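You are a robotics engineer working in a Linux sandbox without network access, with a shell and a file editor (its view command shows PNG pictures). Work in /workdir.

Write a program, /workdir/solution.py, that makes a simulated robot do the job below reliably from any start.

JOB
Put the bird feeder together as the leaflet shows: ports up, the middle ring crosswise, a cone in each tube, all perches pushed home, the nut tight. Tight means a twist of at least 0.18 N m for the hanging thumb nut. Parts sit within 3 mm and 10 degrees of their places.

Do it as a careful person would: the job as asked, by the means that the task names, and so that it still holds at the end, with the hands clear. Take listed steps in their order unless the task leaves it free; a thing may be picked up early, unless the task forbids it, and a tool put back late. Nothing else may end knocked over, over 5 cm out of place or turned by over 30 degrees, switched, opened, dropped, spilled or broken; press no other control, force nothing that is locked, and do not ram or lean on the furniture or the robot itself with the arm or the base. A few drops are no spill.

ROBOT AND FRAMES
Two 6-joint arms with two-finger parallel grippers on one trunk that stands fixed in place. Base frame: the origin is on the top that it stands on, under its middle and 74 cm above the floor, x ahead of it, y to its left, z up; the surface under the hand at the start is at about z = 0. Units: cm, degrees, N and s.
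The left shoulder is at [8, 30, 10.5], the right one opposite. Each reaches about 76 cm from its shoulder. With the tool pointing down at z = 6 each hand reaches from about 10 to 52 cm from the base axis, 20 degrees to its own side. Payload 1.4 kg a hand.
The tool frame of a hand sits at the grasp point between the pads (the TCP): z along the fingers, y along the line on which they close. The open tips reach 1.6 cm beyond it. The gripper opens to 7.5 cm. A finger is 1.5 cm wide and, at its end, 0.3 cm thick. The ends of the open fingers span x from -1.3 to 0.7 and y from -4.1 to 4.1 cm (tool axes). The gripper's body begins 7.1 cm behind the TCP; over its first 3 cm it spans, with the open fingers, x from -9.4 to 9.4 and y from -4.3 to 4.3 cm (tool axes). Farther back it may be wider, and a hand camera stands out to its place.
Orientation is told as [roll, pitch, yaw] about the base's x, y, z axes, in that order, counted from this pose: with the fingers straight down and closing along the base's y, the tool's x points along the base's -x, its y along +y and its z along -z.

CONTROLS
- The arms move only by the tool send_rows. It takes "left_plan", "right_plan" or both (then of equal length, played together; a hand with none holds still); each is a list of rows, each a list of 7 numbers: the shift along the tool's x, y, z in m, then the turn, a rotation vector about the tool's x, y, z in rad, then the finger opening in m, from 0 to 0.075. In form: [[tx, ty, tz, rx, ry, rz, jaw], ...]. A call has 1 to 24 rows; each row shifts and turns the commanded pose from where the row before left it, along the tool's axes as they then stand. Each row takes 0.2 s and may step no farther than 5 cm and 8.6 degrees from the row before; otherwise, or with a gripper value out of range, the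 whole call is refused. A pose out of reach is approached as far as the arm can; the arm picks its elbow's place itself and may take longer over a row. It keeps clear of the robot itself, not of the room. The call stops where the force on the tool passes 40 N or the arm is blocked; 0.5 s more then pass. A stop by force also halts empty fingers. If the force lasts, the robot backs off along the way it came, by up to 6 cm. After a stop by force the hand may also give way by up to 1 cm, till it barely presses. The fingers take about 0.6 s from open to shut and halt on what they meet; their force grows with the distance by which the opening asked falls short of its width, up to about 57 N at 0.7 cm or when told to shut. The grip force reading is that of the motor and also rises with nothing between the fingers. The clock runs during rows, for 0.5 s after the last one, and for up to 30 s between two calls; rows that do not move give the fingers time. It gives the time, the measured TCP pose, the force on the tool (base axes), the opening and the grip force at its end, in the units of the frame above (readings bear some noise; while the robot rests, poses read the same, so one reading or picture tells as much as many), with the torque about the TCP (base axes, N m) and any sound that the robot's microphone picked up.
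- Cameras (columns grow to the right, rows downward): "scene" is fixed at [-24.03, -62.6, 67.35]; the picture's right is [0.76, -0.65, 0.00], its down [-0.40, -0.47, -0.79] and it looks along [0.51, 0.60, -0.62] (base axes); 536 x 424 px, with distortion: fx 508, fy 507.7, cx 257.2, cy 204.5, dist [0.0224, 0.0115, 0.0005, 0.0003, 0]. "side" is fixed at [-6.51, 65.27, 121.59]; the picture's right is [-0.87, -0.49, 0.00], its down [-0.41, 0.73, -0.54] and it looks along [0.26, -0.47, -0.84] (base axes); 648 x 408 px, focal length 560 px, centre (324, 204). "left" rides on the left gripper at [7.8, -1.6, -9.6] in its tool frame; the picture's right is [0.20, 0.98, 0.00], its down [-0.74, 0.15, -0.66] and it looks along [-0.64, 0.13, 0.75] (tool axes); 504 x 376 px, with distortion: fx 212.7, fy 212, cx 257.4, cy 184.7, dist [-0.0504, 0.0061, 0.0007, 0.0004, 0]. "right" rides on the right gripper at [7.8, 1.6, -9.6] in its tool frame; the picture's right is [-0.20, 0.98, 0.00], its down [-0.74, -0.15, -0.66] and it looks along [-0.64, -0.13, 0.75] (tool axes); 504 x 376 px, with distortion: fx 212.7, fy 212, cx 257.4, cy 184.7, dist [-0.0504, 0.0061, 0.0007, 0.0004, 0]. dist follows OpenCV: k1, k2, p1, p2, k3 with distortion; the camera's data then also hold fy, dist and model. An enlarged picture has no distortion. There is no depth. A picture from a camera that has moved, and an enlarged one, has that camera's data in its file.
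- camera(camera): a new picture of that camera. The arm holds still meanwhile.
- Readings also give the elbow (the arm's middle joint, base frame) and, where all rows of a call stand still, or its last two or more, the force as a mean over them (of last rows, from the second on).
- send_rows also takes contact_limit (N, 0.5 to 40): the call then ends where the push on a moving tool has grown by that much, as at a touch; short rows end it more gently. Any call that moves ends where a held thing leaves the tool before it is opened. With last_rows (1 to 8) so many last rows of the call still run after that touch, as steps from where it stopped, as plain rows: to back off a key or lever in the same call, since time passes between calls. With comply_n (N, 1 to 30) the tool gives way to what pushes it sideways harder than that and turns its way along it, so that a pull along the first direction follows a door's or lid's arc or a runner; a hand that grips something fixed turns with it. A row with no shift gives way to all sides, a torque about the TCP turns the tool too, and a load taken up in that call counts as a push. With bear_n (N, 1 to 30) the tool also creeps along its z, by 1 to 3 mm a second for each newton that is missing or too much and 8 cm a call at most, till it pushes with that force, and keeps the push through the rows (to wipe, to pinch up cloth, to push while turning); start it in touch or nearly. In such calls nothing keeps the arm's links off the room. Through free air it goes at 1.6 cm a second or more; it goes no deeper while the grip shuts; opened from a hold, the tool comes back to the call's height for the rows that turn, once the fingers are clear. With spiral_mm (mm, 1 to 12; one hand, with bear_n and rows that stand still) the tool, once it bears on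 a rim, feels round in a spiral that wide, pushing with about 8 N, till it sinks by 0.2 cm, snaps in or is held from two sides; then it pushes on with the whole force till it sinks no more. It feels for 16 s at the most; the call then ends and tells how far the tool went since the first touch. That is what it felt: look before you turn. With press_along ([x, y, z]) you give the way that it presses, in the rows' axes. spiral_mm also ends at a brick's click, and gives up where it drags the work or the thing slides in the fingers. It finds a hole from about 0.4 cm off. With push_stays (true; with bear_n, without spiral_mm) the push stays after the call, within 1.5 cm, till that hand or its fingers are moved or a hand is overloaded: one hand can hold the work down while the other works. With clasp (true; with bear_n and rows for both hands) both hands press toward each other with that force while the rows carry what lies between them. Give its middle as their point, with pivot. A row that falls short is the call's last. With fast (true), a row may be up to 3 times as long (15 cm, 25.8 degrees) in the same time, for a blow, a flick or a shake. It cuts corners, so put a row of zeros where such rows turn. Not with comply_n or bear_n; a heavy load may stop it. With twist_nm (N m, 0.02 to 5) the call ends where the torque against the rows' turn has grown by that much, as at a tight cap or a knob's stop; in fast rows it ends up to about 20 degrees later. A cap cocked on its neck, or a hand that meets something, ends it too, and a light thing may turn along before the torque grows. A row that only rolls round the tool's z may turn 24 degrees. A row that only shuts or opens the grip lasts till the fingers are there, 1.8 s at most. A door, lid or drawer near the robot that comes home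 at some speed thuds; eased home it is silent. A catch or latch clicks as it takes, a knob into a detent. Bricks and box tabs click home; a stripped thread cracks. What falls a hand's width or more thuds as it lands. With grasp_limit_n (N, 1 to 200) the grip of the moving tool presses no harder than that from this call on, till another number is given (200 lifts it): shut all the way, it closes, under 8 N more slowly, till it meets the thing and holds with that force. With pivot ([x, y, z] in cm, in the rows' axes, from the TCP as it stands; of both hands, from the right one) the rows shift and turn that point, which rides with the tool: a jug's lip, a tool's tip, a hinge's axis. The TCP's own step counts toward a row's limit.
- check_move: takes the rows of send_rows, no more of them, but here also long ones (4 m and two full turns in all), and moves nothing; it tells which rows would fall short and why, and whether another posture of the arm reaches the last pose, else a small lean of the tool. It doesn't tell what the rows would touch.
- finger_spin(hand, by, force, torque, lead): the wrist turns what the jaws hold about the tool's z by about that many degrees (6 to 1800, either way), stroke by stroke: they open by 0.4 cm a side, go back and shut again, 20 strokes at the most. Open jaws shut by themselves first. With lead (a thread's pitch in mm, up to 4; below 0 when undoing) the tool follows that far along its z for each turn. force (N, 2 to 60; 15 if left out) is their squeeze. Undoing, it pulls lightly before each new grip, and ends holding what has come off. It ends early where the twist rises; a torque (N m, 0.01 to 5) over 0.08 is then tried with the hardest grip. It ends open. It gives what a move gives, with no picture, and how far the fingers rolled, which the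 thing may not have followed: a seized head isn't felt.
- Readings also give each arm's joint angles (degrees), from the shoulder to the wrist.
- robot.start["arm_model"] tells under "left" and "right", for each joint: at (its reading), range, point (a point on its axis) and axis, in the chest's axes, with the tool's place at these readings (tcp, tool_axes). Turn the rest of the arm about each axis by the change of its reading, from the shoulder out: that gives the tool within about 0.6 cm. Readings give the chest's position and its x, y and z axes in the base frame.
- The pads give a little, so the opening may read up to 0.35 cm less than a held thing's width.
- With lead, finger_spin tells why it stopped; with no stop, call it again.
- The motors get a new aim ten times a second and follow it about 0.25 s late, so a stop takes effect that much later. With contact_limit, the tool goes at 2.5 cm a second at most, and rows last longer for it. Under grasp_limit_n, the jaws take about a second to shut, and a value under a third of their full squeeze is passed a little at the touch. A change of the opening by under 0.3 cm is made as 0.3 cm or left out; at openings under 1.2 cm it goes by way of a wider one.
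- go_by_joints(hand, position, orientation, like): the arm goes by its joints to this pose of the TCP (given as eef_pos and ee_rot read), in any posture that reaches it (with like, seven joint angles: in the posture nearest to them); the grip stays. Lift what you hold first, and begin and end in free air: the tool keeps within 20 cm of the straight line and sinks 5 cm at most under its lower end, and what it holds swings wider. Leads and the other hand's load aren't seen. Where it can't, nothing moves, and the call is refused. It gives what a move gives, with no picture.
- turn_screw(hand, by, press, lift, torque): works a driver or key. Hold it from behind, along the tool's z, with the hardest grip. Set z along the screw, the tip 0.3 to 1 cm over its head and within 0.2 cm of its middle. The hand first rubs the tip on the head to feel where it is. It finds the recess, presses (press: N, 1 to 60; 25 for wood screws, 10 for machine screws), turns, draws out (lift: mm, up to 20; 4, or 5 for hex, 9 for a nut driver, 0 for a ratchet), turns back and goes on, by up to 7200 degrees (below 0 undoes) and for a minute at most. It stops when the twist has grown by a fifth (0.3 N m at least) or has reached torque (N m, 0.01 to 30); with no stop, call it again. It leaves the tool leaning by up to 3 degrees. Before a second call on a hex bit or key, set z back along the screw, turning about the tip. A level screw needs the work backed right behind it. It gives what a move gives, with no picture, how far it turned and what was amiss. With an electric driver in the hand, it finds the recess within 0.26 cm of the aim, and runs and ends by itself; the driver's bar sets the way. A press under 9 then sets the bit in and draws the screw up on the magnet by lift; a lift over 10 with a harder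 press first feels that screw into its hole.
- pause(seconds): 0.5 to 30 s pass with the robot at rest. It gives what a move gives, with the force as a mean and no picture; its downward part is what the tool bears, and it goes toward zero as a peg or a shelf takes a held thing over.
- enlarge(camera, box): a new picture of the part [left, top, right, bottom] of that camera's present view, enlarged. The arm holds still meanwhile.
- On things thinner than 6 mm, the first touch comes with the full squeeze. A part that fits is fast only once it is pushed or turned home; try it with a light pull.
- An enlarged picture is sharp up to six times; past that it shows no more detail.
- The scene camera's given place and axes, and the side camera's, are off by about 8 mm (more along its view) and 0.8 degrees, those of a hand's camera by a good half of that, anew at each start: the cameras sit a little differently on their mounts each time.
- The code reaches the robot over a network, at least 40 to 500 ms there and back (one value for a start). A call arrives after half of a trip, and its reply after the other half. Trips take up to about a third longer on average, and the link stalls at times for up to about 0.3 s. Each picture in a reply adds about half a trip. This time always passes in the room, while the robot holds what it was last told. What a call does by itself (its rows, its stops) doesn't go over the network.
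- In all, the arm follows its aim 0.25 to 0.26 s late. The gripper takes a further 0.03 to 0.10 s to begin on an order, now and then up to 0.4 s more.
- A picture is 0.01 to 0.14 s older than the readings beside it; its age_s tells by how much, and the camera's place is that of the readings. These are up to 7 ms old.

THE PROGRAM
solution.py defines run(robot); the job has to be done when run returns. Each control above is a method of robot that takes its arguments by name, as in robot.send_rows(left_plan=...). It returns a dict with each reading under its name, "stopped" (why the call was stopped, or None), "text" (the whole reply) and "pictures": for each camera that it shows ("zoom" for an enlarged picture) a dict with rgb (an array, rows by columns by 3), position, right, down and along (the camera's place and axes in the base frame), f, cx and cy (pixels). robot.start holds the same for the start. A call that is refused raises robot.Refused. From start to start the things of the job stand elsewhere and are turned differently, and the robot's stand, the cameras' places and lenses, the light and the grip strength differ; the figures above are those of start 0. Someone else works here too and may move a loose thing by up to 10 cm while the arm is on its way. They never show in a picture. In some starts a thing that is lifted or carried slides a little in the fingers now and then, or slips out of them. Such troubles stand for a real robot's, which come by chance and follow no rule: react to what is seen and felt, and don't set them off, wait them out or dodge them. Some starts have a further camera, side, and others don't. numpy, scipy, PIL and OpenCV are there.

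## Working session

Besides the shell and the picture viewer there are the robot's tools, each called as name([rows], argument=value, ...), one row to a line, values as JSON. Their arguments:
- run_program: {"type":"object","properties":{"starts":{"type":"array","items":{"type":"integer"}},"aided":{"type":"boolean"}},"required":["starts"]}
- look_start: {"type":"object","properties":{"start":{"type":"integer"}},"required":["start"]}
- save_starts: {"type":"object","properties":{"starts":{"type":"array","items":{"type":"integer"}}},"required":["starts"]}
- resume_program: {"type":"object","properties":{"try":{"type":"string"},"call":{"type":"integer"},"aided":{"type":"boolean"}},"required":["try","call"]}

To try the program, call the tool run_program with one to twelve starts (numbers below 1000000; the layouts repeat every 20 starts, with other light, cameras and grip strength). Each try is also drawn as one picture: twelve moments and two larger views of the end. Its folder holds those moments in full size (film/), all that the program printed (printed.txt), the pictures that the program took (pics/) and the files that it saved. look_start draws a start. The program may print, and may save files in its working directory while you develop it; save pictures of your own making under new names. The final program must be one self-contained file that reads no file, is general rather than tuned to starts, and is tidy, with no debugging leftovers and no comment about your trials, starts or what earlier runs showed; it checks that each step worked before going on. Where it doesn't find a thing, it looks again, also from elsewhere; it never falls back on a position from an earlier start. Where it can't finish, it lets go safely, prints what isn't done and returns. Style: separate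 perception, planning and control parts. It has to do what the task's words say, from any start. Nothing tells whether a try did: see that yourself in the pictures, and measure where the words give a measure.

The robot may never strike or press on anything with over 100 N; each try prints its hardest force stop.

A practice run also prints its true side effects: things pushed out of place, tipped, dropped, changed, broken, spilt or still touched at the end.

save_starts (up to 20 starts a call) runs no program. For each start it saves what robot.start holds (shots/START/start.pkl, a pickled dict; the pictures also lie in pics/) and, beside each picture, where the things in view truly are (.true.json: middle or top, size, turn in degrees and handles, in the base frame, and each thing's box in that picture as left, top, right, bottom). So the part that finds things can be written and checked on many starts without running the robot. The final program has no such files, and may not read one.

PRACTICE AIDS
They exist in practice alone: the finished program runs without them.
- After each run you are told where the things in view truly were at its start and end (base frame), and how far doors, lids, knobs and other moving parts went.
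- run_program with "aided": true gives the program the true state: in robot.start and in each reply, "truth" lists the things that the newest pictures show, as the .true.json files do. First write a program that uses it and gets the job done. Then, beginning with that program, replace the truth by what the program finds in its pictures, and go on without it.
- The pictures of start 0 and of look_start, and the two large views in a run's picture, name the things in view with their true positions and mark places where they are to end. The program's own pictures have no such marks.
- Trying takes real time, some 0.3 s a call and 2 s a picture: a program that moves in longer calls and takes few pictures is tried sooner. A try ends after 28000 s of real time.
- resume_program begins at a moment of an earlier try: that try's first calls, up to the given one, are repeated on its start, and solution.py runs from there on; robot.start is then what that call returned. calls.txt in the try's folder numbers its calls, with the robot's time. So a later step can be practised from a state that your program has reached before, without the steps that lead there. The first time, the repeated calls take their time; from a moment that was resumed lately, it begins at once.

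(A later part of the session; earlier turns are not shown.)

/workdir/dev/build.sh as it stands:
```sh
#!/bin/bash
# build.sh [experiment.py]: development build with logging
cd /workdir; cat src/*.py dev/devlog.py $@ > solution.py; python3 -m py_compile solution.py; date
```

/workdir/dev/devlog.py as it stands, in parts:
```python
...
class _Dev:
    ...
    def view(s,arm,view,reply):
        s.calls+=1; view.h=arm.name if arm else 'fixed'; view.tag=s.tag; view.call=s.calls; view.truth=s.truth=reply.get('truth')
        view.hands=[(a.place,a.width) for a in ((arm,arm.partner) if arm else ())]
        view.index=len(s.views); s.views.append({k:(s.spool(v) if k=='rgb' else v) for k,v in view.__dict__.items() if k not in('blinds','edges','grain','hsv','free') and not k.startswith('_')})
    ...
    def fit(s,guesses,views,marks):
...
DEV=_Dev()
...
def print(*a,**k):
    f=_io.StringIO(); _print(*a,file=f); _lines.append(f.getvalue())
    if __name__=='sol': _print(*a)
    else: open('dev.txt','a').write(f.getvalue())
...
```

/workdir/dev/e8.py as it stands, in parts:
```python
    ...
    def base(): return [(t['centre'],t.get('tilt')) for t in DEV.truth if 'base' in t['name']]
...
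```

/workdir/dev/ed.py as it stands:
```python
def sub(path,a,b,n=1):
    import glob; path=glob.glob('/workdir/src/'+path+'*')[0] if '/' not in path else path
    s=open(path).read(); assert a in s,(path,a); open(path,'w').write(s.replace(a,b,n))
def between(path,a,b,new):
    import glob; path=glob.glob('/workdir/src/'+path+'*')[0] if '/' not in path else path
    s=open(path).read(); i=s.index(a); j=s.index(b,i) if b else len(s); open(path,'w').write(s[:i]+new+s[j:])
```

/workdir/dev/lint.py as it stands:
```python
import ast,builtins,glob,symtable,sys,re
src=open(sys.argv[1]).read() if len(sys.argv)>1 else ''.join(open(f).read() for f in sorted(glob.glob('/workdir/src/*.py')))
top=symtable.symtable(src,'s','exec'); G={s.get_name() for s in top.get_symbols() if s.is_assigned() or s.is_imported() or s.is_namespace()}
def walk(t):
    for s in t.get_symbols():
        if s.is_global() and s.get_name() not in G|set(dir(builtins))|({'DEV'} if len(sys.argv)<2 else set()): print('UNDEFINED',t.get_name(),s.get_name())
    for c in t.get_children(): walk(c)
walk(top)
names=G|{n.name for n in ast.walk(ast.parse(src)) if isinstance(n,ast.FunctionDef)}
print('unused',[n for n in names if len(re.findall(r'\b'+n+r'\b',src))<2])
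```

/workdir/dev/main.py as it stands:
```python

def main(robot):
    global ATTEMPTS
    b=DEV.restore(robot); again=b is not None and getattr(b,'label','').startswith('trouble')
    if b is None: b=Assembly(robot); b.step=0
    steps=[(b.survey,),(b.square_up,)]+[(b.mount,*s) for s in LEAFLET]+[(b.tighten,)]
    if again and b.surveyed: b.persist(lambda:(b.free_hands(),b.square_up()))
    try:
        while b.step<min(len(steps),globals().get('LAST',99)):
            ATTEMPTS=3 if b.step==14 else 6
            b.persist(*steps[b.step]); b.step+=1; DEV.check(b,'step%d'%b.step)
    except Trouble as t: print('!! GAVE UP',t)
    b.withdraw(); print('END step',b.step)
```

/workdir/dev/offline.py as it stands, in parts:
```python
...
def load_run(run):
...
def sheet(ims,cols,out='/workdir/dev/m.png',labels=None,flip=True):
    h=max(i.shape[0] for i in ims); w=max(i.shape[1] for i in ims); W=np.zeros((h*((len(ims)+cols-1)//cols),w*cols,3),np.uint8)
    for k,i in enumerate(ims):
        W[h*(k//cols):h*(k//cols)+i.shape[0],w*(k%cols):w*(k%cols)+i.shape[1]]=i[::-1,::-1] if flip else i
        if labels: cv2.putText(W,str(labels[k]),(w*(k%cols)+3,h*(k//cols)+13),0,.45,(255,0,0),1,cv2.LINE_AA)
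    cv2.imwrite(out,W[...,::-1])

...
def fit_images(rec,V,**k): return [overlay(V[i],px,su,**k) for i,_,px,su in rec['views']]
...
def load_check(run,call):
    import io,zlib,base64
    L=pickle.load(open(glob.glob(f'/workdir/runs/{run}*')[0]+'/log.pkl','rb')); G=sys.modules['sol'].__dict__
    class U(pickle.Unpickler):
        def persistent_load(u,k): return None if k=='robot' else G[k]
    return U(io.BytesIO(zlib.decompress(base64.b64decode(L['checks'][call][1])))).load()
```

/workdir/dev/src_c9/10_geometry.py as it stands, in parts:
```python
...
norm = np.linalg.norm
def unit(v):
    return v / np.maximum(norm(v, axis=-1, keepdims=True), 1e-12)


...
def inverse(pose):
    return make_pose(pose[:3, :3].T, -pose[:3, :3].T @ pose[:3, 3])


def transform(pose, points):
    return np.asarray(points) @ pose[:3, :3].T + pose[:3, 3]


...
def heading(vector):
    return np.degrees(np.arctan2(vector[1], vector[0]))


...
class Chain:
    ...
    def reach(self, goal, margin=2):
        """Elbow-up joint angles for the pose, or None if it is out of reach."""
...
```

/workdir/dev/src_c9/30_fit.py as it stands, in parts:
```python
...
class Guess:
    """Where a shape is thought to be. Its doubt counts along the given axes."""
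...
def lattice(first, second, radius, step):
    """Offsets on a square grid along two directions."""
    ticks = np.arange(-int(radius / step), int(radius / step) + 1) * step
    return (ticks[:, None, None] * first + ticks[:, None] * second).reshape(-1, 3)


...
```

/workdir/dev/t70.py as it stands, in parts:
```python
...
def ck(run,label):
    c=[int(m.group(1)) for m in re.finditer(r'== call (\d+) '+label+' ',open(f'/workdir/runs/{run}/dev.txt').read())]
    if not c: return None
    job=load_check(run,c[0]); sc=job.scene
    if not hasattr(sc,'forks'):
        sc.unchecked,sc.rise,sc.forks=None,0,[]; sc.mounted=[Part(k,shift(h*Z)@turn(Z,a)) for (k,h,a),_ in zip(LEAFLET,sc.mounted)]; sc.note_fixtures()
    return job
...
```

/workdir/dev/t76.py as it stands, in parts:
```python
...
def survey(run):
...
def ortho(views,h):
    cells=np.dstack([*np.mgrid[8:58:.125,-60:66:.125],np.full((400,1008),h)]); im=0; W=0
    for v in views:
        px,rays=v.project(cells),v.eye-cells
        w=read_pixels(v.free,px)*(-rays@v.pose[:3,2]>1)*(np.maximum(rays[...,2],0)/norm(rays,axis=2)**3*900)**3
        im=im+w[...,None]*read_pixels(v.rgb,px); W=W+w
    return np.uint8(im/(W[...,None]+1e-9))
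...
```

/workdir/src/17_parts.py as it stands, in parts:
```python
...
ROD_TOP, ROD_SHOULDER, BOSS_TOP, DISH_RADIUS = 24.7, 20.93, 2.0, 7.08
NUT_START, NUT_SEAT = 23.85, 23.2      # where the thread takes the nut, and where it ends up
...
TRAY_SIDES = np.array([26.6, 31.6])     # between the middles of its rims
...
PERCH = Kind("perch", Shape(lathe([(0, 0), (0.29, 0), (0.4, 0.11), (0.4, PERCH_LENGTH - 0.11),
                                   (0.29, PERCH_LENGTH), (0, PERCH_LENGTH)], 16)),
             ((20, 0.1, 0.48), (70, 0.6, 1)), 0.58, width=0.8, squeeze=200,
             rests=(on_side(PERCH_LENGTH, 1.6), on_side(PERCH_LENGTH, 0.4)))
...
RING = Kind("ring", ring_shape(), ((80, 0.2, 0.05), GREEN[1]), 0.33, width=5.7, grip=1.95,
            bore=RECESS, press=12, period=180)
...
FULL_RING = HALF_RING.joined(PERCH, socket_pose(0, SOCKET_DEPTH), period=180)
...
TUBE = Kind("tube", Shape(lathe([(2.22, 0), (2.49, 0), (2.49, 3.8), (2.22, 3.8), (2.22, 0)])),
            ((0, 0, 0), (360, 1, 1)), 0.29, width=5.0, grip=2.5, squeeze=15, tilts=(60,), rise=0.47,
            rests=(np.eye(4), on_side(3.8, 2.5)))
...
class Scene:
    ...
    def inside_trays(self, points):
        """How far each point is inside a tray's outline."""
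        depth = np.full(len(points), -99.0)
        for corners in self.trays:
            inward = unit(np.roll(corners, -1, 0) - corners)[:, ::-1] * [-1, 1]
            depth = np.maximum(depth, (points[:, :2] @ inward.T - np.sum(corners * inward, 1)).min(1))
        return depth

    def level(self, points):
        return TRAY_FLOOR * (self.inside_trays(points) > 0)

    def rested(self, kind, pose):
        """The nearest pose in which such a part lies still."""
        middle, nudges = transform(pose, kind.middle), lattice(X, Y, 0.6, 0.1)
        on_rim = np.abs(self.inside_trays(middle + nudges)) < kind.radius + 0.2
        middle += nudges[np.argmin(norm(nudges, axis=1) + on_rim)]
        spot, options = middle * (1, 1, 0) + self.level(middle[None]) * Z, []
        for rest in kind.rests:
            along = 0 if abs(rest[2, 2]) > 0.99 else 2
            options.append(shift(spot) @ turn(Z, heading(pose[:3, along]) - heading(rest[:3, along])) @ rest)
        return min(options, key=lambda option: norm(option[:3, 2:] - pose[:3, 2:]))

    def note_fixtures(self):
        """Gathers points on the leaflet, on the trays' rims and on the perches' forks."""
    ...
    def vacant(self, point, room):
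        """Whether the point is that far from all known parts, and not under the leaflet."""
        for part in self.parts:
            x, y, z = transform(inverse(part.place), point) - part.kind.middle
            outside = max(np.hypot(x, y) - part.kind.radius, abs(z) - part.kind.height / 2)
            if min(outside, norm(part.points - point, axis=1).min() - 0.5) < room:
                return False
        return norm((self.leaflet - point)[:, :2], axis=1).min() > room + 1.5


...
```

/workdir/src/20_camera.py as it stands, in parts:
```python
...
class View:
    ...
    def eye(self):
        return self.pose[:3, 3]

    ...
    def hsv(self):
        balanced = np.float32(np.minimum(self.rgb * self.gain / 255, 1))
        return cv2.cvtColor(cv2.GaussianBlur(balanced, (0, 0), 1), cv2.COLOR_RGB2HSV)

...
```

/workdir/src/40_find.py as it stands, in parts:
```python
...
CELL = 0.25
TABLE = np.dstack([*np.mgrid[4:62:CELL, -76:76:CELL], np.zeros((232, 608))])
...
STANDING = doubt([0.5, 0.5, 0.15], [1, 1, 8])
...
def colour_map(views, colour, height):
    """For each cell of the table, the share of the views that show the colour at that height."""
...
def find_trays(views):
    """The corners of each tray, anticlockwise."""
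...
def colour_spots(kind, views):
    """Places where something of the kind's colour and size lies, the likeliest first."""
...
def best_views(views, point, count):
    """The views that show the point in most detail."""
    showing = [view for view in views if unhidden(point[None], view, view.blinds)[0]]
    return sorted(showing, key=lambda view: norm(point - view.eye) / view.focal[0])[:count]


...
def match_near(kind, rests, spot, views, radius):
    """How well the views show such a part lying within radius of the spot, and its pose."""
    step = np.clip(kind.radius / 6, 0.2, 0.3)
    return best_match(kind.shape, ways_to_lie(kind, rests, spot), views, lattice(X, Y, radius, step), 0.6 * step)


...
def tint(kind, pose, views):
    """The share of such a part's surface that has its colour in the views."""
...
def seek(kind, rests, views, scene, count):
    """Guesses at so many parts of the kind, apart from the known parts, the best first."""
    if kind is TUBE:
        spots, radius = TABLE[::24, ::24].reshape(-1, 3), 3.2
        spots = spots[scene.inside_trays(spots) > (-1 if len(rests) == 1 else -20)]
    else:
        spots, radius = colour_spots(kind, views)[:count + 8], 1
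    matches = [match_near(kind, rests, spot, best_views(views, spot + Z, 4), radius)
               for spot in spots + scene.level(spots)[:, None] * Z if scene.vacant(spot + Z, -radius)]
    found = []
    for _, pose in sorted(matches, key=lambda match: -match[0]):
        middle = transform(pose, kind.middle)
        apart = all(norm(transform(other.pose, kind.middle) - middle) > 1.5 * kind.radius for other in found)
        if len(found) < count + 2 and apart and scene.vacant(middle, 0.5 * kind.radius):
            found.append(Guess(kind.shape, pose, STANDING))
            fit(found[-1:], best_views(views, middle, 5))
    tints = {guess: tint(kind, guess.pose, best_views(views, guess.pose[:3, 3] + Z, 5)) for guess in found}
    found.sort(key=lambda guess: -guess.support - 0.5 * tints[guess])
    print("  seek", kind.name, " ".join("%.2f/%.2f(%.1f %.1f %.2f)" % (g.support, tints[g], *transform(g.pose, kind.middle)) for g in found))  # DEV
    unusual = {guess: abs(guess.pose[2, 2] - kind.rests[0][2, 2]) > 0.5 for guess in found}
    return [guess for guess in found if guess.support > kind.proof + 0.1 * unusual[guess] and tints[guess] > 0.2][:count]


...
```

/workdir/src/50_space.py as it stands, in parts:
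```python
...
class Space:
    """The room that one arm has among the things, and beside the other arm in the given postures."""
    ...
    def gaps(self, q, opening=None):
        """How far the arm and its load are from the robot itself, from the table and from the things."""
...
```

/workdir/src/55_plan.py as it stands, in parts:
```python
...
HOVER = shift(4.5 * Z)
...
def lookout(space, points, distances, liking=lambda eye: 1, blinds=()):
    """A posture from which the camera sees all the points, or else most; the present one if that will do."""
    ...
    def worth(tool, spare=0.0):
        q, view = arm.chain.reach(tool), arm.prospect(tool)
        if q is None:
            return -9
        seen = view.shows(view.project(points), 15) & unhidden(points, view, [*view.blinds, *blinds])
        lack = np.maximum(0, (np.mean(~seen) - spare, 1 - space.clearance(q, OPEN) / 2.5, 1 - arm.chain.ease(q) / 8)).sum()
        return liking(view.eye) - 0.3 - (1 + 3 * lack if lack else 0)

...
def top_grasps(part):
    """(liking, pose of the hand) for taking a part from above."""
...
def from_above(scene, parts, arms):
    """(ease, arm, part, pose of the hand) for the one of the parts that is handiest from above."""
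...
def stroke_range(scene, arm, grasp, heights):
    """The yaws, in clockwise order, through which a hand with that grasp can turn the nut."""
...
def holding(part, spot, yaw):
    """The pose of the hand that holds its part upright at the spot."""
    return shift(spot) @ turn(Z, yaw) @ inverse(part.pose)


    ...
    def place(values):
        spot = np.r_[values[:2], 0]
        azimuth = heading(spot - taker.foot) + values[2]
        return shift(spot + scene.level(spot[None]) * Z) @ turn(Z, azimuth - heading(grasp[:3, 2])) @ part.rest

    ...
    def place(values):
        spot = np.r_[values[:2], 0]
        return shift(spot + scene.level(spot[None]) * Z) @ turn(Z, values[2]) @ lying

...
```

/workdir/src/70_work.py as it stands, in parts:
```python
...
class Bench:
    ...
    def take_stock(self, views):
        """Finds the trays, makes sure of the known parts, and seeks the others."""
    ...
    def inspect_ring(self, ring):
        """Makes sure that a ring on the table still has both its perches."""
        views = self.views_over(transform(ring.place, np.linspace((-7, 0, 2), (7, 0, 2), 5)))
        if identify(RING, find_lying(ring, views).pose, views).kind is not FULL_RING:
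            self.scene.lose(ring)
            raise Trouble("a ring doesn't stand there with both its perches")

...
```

```bash
cd /workdir/dev; grep "== call" ../runs/029_start96/dev.txt | tail -3; cat > t87.py <<'E'
from t70 import *
job=ck('026_start76','step2'); sc=job.scene
for k,t in enumerate(sc.trays):
    m,sides,a=cv2.minAreaRect(np.float32(t)); sc.trays[k]=cv2.boxPoints((m,tuple(np.clip(TRAY_SIDES[np.argsort(sides)], np.subtract(sides, 1), sides)),a)).astype(float)
sc.note_fixtures(); print(sc.base.middle)
for p in sc.parts:
    if p.kind is PERCH:
        e=from_above(sc,[p],job.arms)[0]; print(p.middle,round(heading(p.place[:3,2])),round(e,2))
        if not e:
            arm=job.arms[1]; sp=Space(arm,sc,without=[p],partner=[])
            for l,tool in top_grasps(p):
                q=arm.chain.reach(tool); qh=arm.chain.reach(HOVER@tool)
                if q is not None and qh is not None: print('   az %d t%d l%d'%(heading(-tool[:3,0]),-np.degrees(np.arcsin(tool[2,0])),np.degrees(np.arcsin(tool[2,1]))),sp.gaps(q,.8),sp.gaps(q,2.6),sp.gaps(qh,2.6)[0].round(2),sp.gaps(qh,3.2)[0].round(2))
E
python3 t87.py
```

```text
== call 1118 step11 t=1531 real 3273
== call 1179 step12 t=1609 real 3461
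== call 1242 step13 t=1688 real 3643
[31.   -2.43 12.35]
[ 26.32 -40.37   2.  ] 90 0.17
[ 26.32 -27.75   2.  ] 90 0.27
[ 26.56 -40.36   0.8 ] 90 0.0
   az 90 t0 l-29 [ 2.45 -0.04  0.08] [ 2.45 -0.49  0.49] 3.87 3.87
   az 90 t0 l-20 [4.86 0.06 0.03] [ 4.86 -0.25  0.62] 5.0 5.0
   az 90 t0 l-10 [5.   0.18 0.01] [5.   0.02 0.57] 5.0 5.0
   az 90 t0 l0 [5.   0.3  0.09] [5.   0.3  0.43] 5.0 5.0
   az 90 t0 l10 [5.   0.18 0.09] [5.   0.02 0.39] 5.0 5.0
   az 90 t0 l20 [5.   0.06 0.03] [ 5.   -0.25  0.29] 5.0 5.0
   az 90 t0 l29 [ 5.   -0.04 -0.03] [ 5.   -0.49  0.13] 5.0 5.0
   az 85 t-8 l-29 [ 1.26 -0.03  0.  ] [ 1.26 -0.48  0.4 ] 4.31 4.31
   az 86 t-9 l-20 [4.44 0.07 0.05] [ 4.44 -0.23  0.51] 5.0 5.0
   az 88 t-9 l-10 [5.   0.15 0.01] [ 5.   -0.    0.54] 5.0 5.0
   az 90 t-9 l0 [ 5.    0.22 -0.12] [5.   0.22 0.4 ] 5.0 5.0
   az 91 t-9 l10 [5.   0.15 0.03] [ 5.  -0.   0.2] 5.0 5.0
   az 93 t-9 l20 [5.   0.07 0.04] [ 5.   -0.23  0.15] 5.0 5.0
   az 95 t-8 l29 [ 5.   -0.03  0.05] [ 5.   -0.48  0.16] 5.0 5.0
   az 79 t-17 l-29 [ 0.79 -0.09  0.05] [ 0.79 -0.54  0.4 ] 4.11 4.11
   az 82 t-18 l-20 [3.96 0.01 0.09] [ 3.96 -0.3   0.52] 5.0 5.0
   az 86 t-19 l-10 [5.   0.12 0.1 ] [ 5.   -0.04  0.44] 5.0 5.0
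   az 90 t-19 l0 [ 5.    0.18 -0.05] [5.   0.18 0.43] 5.0 5.0
   az 93 t-19 l10 [5.   0.12 0.01] [ 5.   -0.04  0.35] 5.0 5.0
   az 97 t-18 l20 [ 5.    0.01 -0.02] [ 5.   -0.3   0.11] 5.0 5.0
   az 100 t-17 l29 [ 5.   -0.09  0.05] [ 5.   -0.54 -0.03] 5.0 5.0
   az -89 t0 l29 [ 5.   -0.04  0.03] [ 5.   -0.49  0.5 ] 5.0 5.0
   az -89 t0 l19 [5.   0.06 0.02] [ 5.   -0.25  0.63] 5.0 5.0
   az -89 t0 l9 [5.   0.18 0.  ] [5.   0.02 0.58] 5.0 5.0
   az -89 t0 l0 [ 5.    0.3  -0.04] [5.   0.3  0.43] 5.0 5.0
   az -89 t0 l-9 [ 5.    0.18 -0.01] [5.   0.02 0.38] 5.0 5.0
   az -89 t0 l-19 [ 5.    0.06 -0.02] [ 5.   -0.25  0.21] 5.0 5.0
   az -89 t0 l-29 [ 5.   -0.04  0.05] [ 5.   -0.49  0.05] 5.0 5.0
   az -84 t-8 l29 [ 5.   -0.03  0.13] [ 5.   -0.48  0.4 ] 5.0 5.0
   az -86 t-9 l19 [5.   0.07 0.13] [ 5.   -0.23  0.52] 5.0 5.0
   az -88 t-9 l9 [5.   0.15 0.02] [ 5.   -0.    0.55] 5.0 5.0
   az -89 t-9 l0 [5.   0.22 0.07] [5.   0.22 0.41] 5.0 5.0
   az -91 t-9 l-9 [5.   0.15 0.07] [ 5.   -0.    0.21] 5.0 5.0
   az -93 t-9 l-19 [ 5.    0.07 -0.02] [ 5.   -0.23  0.16] 5.0 5.0
   az -79 t-17 l29 [ 5.   -0.09  0.05] [ 5.   -0.54  0.4 ] 5.0 5.0
   az -82 t-18 l19 [5.   0.01 0.1 ] [ 5.   -0.3   0.53] 5.0 5.0
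   az -86 t-19 l9 [5.   0.12 0.11] [ 5.   -0.04  0.45] 5.0 5.0
   az -89 t-19 l0 [ 5.    0.18 -0.04] [5.   0.18 0.43] 5.0 5.0
   az -93 t-19 l-9 [5.   0.12 0.09] [ 5.   -0.04  0.35] 5.0 5.0
   az -97 t-18 l-19 [5.   0.01 0.04] [ 5.   -0.3   0.12] 5.0 5.0
```

```bash
cd /workdir/dev; sed -i 's/lattice(X, Y, 0.6, 0.1)/lattice(X, Y, 0.8, 0.1)/' ../src/17_parts.py; cat > t88.py <<'E'
from offline import *
for run,call in(('029_start93',1283),('029_start105',1831)):
    job=load_check(run,call); sc=job.scene; part=[p for p in sc.parts if p.carrier][0]; arm=part.carrier; foot=sc.base.place[:3,3]; height=NUT_START
    heights = np.linspace(ROD_TOP + 2.5, height, 5); yaws=stroke_range(sc,arm,inverse(part.pose),heights); print(arm.name,foot,yaws[0],yaws[-1])
    tools=[holding(part, foot + z * Z, yaws[0]) for z in heights]+[holding(part, foot + height * Z, yaw) for yaw in yaws[::-6]]
    postures=[arm.chain.reach(t) for t in tools]; print([q is None for q in postures])
    def liking(eye):
        return (0.4 + 0.6 * abs(unit((eye - foot) * (1, 1, 0)) @ tools[0][:3, 1]) ** 2 - abs(eye[2] - ROD_TOP + 4) / 60 - max(0, 20 - norm((eye - foot)[:2])) / 15)
    marks=foot + np.r_[np.linspace(0 * Z, (ROD_TOP + 3) * Z, 12), ROD_TOP * Z + lattice(X, Y, 1.5, 1.5)]
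    for k in range(3):
        t=time.time(); print(lookout(Space(arm.partner,sc,partner=postures),marks,(20,32),liking),round(time.time()-t))
E
python3 t88.py
```

```text
right [31.35 22.18  0.  ] 117 9
[False, False, False, False, False, False, False, False, False, False, False, False]
   climb lookout [-2.56 -2.95 -5.32  0.03] [  8.   7.  -1. -43.  49. -20.  33.  28.]
[-0.76 -0.69  1.97  1.36  0.8  -1.76] 1
   climb lookout [ 0.02 -1.19 -1.21 -2.33] [  5.   4.  -7. -36.  52.   5.  20.  24.]
[-0.68 -0.3   2.04  1.41  0.67 -1.83] 1
   climb lookout [ 0.11  0.01 -1.92 -1.67] [ 2.  8. -5. -6. 58.  6. 39. 23.]
[-0.78 -1.08  2.36  1.16  0.77 -1.33] 1
left [27.38 -1.32  0.  ] 3 -117
[False, False, False, False, False, False, False, False, False, False, False, False]
   climb lookout [ 0.58  0.69  0.56 -0.59] [ -0.  -3.  -4.  50.  46.  11. -12.  26.]
[ 0.19 -0.38  2.    1.26  0.77 -1.57] 2
   climb lookout [ 0.69  0.58  0.31 -0.44] [  3.  -3. -10.  34.  39.   3. -19.  32.]
[ 0.12 -0.39  2.02  1.25  0.93 -1.51] 1
   climb lookout [0.7 0.7 0.7 0.5] [  2.  -2.  -5.  32.  43.   1. -33.  23.]
[ 0.47 -0.37  2.05  0.94  0.99 -1.33] 2
```

```bash
cd /workdir/dev; PYTHONPATH=. python3 - <<'E'
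from ed import *
sub('55',"return liking(view.eye) - 0.3 - (1","return liking(view.eye) - 0.3 + spare - (1")
E
sed -n 88,112p ../runs/027_start82/dev.txt | cut -c1-220; cat > t89.py <<'E'
from t70 import *
L=load_run('027_start82'); V=[v for v in L['views'] if 346<v.call<560 and v.h!='fixed' and v.focal[0]<230]
print([v.call for v in V])
T={}
for v in V:
    for t in v.truth or []:
        if 'perch' in t['name']: T[t['name']]=(t['centre'],t['yaw'])
print(T)
E
python3 t89.py
```

```text
   lying perch [-0.07 -0.01  0.17 -0.1   0.01  0.03] 0.88/0.75
   lying perch [-0.1  -0.01  0.07 -0.11 -0.   -0.35] 0.81/0.68
   lying perch [-0.09 -0.05  0.14 -0.18 -0.   -0.09] 0.80/0.67
   lying washer [-0.42 -0.08  0.02  0.02  0.19  1.96] 0.75/0.79
   lying tube [-0.09 -0.09 -0.33  0.19 -0.22 -0.68] 0.52/1.00
   lying tube [0.   0.03 0.13 0.12 0.22 1.28] 0.46/1.00
   lying tube [-0.04 -0.09 -0.02 -0.09  0.29 -0.82] 0.46/1.00
  seek perch 0.36/0.62(14.0 -36.8 1.37) 0.35/0.29(13.2 32.3 1.53) 0.34/0.00(5.0 -36.1 1.46)
  seek nut 0.54/0.89(35.1 -54.1 1.45) 0.35/0.40(37.8 52.5 1.32) 0.08/0.27(35.4 61.1 1.31)
  seek perch 0.46/0.18(13.2 33.4 0.39) 0.39/0.20(13.9 -35.0 0.30) 0.34/0.12(5.0 -38.2 0.40)
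   lost ['perch']
   lying ring [-0.31  0.17 -0.04  0.09 -0.08  0.04] 0.56/0.60
   held ring [-0.15 -0.03 -0.08 -0.03 -0.34 -4.65] 0.63/0.54 5.7
   lying perch [-0.03  0.07 -0.06  0.    0.    0.06] 0.96/0.75
   width 1.48
   width 1.46
!! 545 the fingers missed the perch
== call 545 trouble t=699 real 1286
   climb spare_place [0. 0. 0. 0.] [ 21. -12. 339.]
!! 545 no room to set the ring down
== call 545 trouble t=699 real 1289
   climb spare_place [0. 0. 0. 0.] [ 22. -26.  91.]
!! 545 no room to set the ring down
== call 545 trouble t=699 real 1290
   climb spare_place [0. 0. 0. 0.] [ 36.  22. 154.]
[368, 374, 381, 384, 386, 388, 389, 391, 393, 397, 405, 406, 409, 414, 417, 420, 424, 429, 432, 435, 438, 441, 444, 447, 451, 457, 460, 463, 466, 471, 474, 479, 482, 486, 487, 490, 491, 496, 501, 503, 506, 507, 509, 512, 513, 521]
{'wooden perch': ([38.0, -3.4, 0.9], -101.0)}
```

```bash
cd /workdir/dev; cat > t89.py <<'E'
from t70 import *
from t76 import ortho
L=load_run('027_start82'); V=[v for v in L['views'] if 400<v.call<515 and v.h!='fixed' and v.focal[0]<230]
job=load_check('027_start82',545); sc=job.scene
if __name__=='__main__':
    print({tuple(np.round(t['centre'],1)) for v in V for t in v.truth or [] if 'perch' in t['name']})
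    im=ortho(V,.6); sheet([im],1)
E
python3 t89.py
```

```text
{(np.float64(22.3), np.float64(-21.1), np.float64(0.4)), (np.float64(16.6), np.float64(-32.3), np.float64(2.0)), (np.float64(26.6), np.float64(-44.7), np.float64(2.0)), (np.float64(26.6), np.float64(-32.3), np.float64(2.0)), (np.float64(38.0), np.float64(-3.4), np.float64(0.9)), (np.float64(21.6), np.float64(-32.3), np.float64(2.0))}
```

View /workdir/dev/m.png

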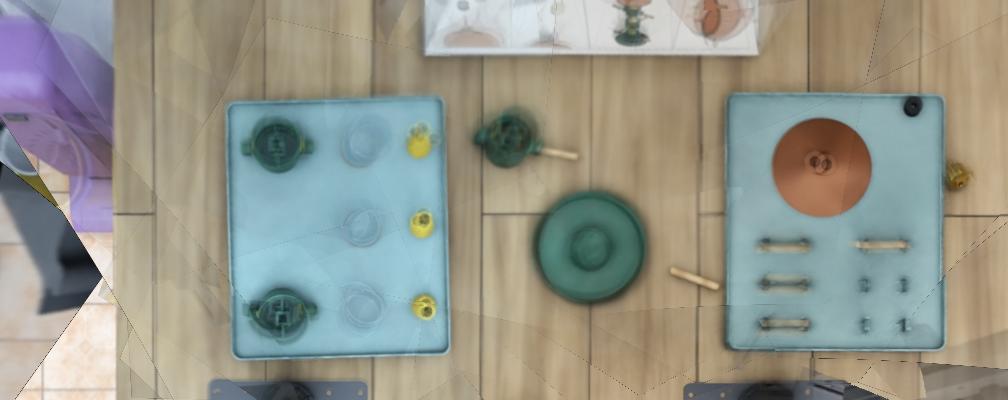

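```bash
cd /workdir/dev; cat > e34.py <<'E'
from ed import *
between('40','''    if kind is TUBE:
        spots, radius = TABLE''','    found = []\n','''    anyhow, grid = len(rests) > 1, TABLE[::24, ::24].reshape(-1, 3)
    spots = [] if kind is TUBE else [(spot, 1) for spot in colour_spots(kind, views)[:count + 8]]
    if kind is TUBE or kind is PERCH and anyhow:        # its colour doesn't tell it from what it lies on
        spots += [(spot, 3.2) for spot in grid[scene.inside_trays(grid) > (-20 if anyhow else -1)]]
    matches = [match_near(kind, rests, spot + scene.level(spot[None]) * Z, best_views(views, spot + Z, 4), radius)
               for spot, radius in spots if scene.vacant(spot + Z, -radius)]
''')
sub('40',"    step = np.clip(kind.radius / 6, 0.2, 0.3)\n","    step = np.clip(max(kind.radius, radius) / 6, 0.2, 0.3)\n")
sub('17','''        """Whether the point is that far from all known parts, and not under the leaflet."""''','''        """Whether the point is that far from all known parts, and neither on a tray's rim nor under the leaflet."""''')
sub('17','''        return norm((self.leaflet - point)[:, :2], axis=1).min() > room + 1.5''','''        return (abs(self.inside_trays(point[None])[0]) > 0.4
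                and norm((self.leaflet - point)[:, :2], axis=1).min() > room + 1.5)''')
sub('40',"for spot, radius in spots if scene.vacant(spot + Z, -radius)]","for spot, radius in spots]")
E
PYTHONPATH=. python3 e34.py; cat > t90.py <<'E'
from t89 import *
job=ck('027_start82','trouble'); job2=load_check('027_start82',545); sc=job.scene; sc.parts=job2.scene.parts
for p in sc.parts:
    if p.carrier: p.pose,p.carrier=p.origin,None
sc.trays=find_trays(V)
t=time.time(); seek(PERCH,PERCH.rests,V,sc,4); print(time.time()-t)
E
python3 t90.py
```

```text
  seek perch 0.63/0.99(59.5 -49.8 0.34) 0.55/0.86(10.0 19.5 0.36) 0.46/0.98(27.7 5.1 0.45) 0.54/0.66(23.2 -21.0 0.45) 0.45/0.16(45.0 17.2 1.34) 0.39/0.03(18.2 -23.9 1.51)
98.90652346611023
```

```bash
cd /workdir/dev; cat > t91.py <<'E'
from t89 import *
import sol
def pale(view,colour):
    value=view.hsv[...,2]
    return np.float32(cv2.inRange(view.hsv, *map(np.float32, colour)) > 0)*(value>1.1*cv2.blur(value,(25,25)))
sol.coloured=pale
m=colour_map(V,PERCH.colour,.5); 
share=cv2.GaussianBlur(m,(0,0),1.6/CELL); peaks=(share==cv2.dilate(share,np.ones((9,9))))&(share>.02)
S=TABLE[peaks][np.argsort(-share[peaks])]; print(np.sort(share[peaks])[::-1][:12])
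ims=[]
for s in S[:8]:
    sc_,pose=match_near(PERCH,PERCH.rests,s,best_views(V,s+Z,4),1); g=Guess(PERCH.shape,pose,STANDING); vs=best_views(V,s+Z,5); fit([g],vs)
    print(s,round(sc_,2),round(g.support,2),round(tint(PERCH,g.pose,vs),2),transform(g.pose,PERCH.middle))
    if norm(s-(23,-21,0))<2: ims+=fit_images(DEV.fits[-1],L['views'],crop=260)
sheet(ims,5)
E
python3 t91.py
```

```text
[0.5  0.35 0.33 0.31 0.28 0.27 0.25 0.24 0.24 0.24 0.23 0.23]
[22.75 63.25  0.  ] 0.25 0.38 0.0 [24.15 62.16  0.34]
[  7.   -59.25   0.  ] 0.39 0.49 0.64 [  8.07 -59.64   0.42]
[ 15.5 -68.    0. ] 0.28 0.27 0.58 [ 16.25 -68.99   1.6 ]
[ 44.5  -22.75   0.  ] 0.27 0.45 0.06 [ 44.67 -21.6    0.08]
[  6.75 -50.75   0.  ] 0.23 0.33 0.45 [  7.58 -49.93   0.35]
[ 61.75 -62.25   0.  ] 0.15 0.23 0.15 [ 60.8  -61.96   1.72]
[ 12.25 -76.     0.  ] 0.22 0.23 0.0 [ 11.38 -76.21   1.57]
[36.25  3.5   0.  ] 0.17 0.29 0.23 [36.71  3.1   1.57]Traceback (most recent call last):
  File "/workdir/dev/t91.py", line 15, in <module>
    sheet(ims,5)
    ~~~~~^^^^^^^
  File "/workdir/dev/offline.py", line 35, in sheet
    h=max(i.shape[0] for i in ims); w=max(i.shape[1] for i in ims); W=np.zeros((h*((len(ims)+cols-1)//cols),w*cols,3),np.uint8)
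ValueError: max() iterable argument is empty
```

View /workdir/dev/m.png

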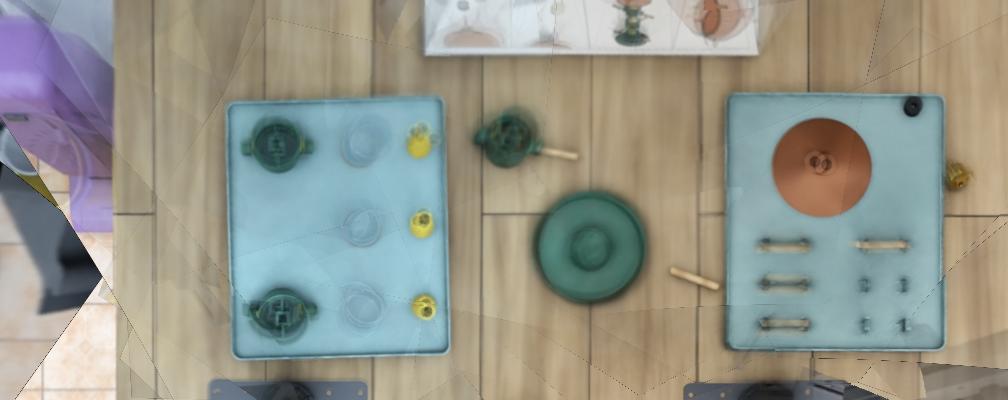

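```bash
cd /workdir/dev; cat > e35.py <<'E'
from ed import *
between('40','''    anyhow, grid = len(rests)''','    found = []\n','''    if kind is TUBE:
        spots, radius = TABLE[::24, ::24].reshape(-1, 3), 3.2
        spots = spots[scene.inside_trays(spots) > (-1 if len(rests) == 1 else -20)]
    else:
        spots, radius = colour_spots(kind, views)[:count + 8], 1
    matches = [match_near(kind, rests, spot, best_views(views, spot + Z, 4), radius)
               for spot in spots + scene.level(spots)[:, None] * Z if scene.vacant(spot + Z, -radius)]
''')
sub('40',"np.clip(max(kind.radius, radius) / 6,","np.clip(kind.radius / 6,")
E
PYTHONPATH=. python3 e35.py
./build.sh dev/main.py; python3 lint.py; rm -rf src_c10; cp -r ../src src_c10; diff -r src_c9 src_c10 | grep -c '^>' ; cat > t92.py <<'E'
from t76 import *
import sol
for s in (101,93):
    job,V=survey(f'029_start{s}'); sc=job.scene; sc.parts=sc.parts[:1]; sc.trays=[]; t=time.time()
    sol.print=lambda *a:None
    job.take_stock(V); print(s,len(sc.parts),sc.lost,sc.base.middle,round(time.time()-t))
    sol.print=print
    ring=[p for p in sc.parts if p.kind is RING][0]; job.views_over=lambda p:best_views(V,p.mean(0),2); ring.kind=FULL_RING
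    try: job.inspect_ring(ring)
    except Trouble as e: print(e)
    pts=transform(ring.place, np.linspace((-7, 0, 2), (7, 0, 2), 5))
    print(lookout(Space(job.arms[0],sc),pts,(17,30),lambda eye: unit(eye-pts.mean(0))[2]))
E
python3 t92.py; rm -f views.bin
```

```text
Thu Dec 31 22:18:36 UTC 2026
unused []
111
101 19 Counter() [31.34 -7.61 12.35] 12
   lying ring [-0.07  0.04 -0.33  0.08  0.02 -0.24] 0.52/0.89
   perch? 0.04 0.01
   perch? 0.05 0.37
a ring doesn't stand there with both its perches
   climb lookout [0.67 0.66 0.62 0.6 ] [  8.   3.  -6. -20.   0. -18.  30.  26.]
[ 0.17  0.68  1.08  1.34  1.88 -0.63]
93 19 Counter() [30.39 22.27 12.35] 12
   lying ring [-0.1   0.03  0.12 -0.02  0.    0.11] 0.50/0.80
   perch? 0.03 0.0
   perch? 0.0 0.4
a ring doesn't stand there with both its perches
   climb lookout [0.68 0.68 0.58 0.66] [  7.   1.  -2. -41.   3. -17.  39.  24.]
[-0.47  0.79  0.77  1.38  1.79 -1.27]
```

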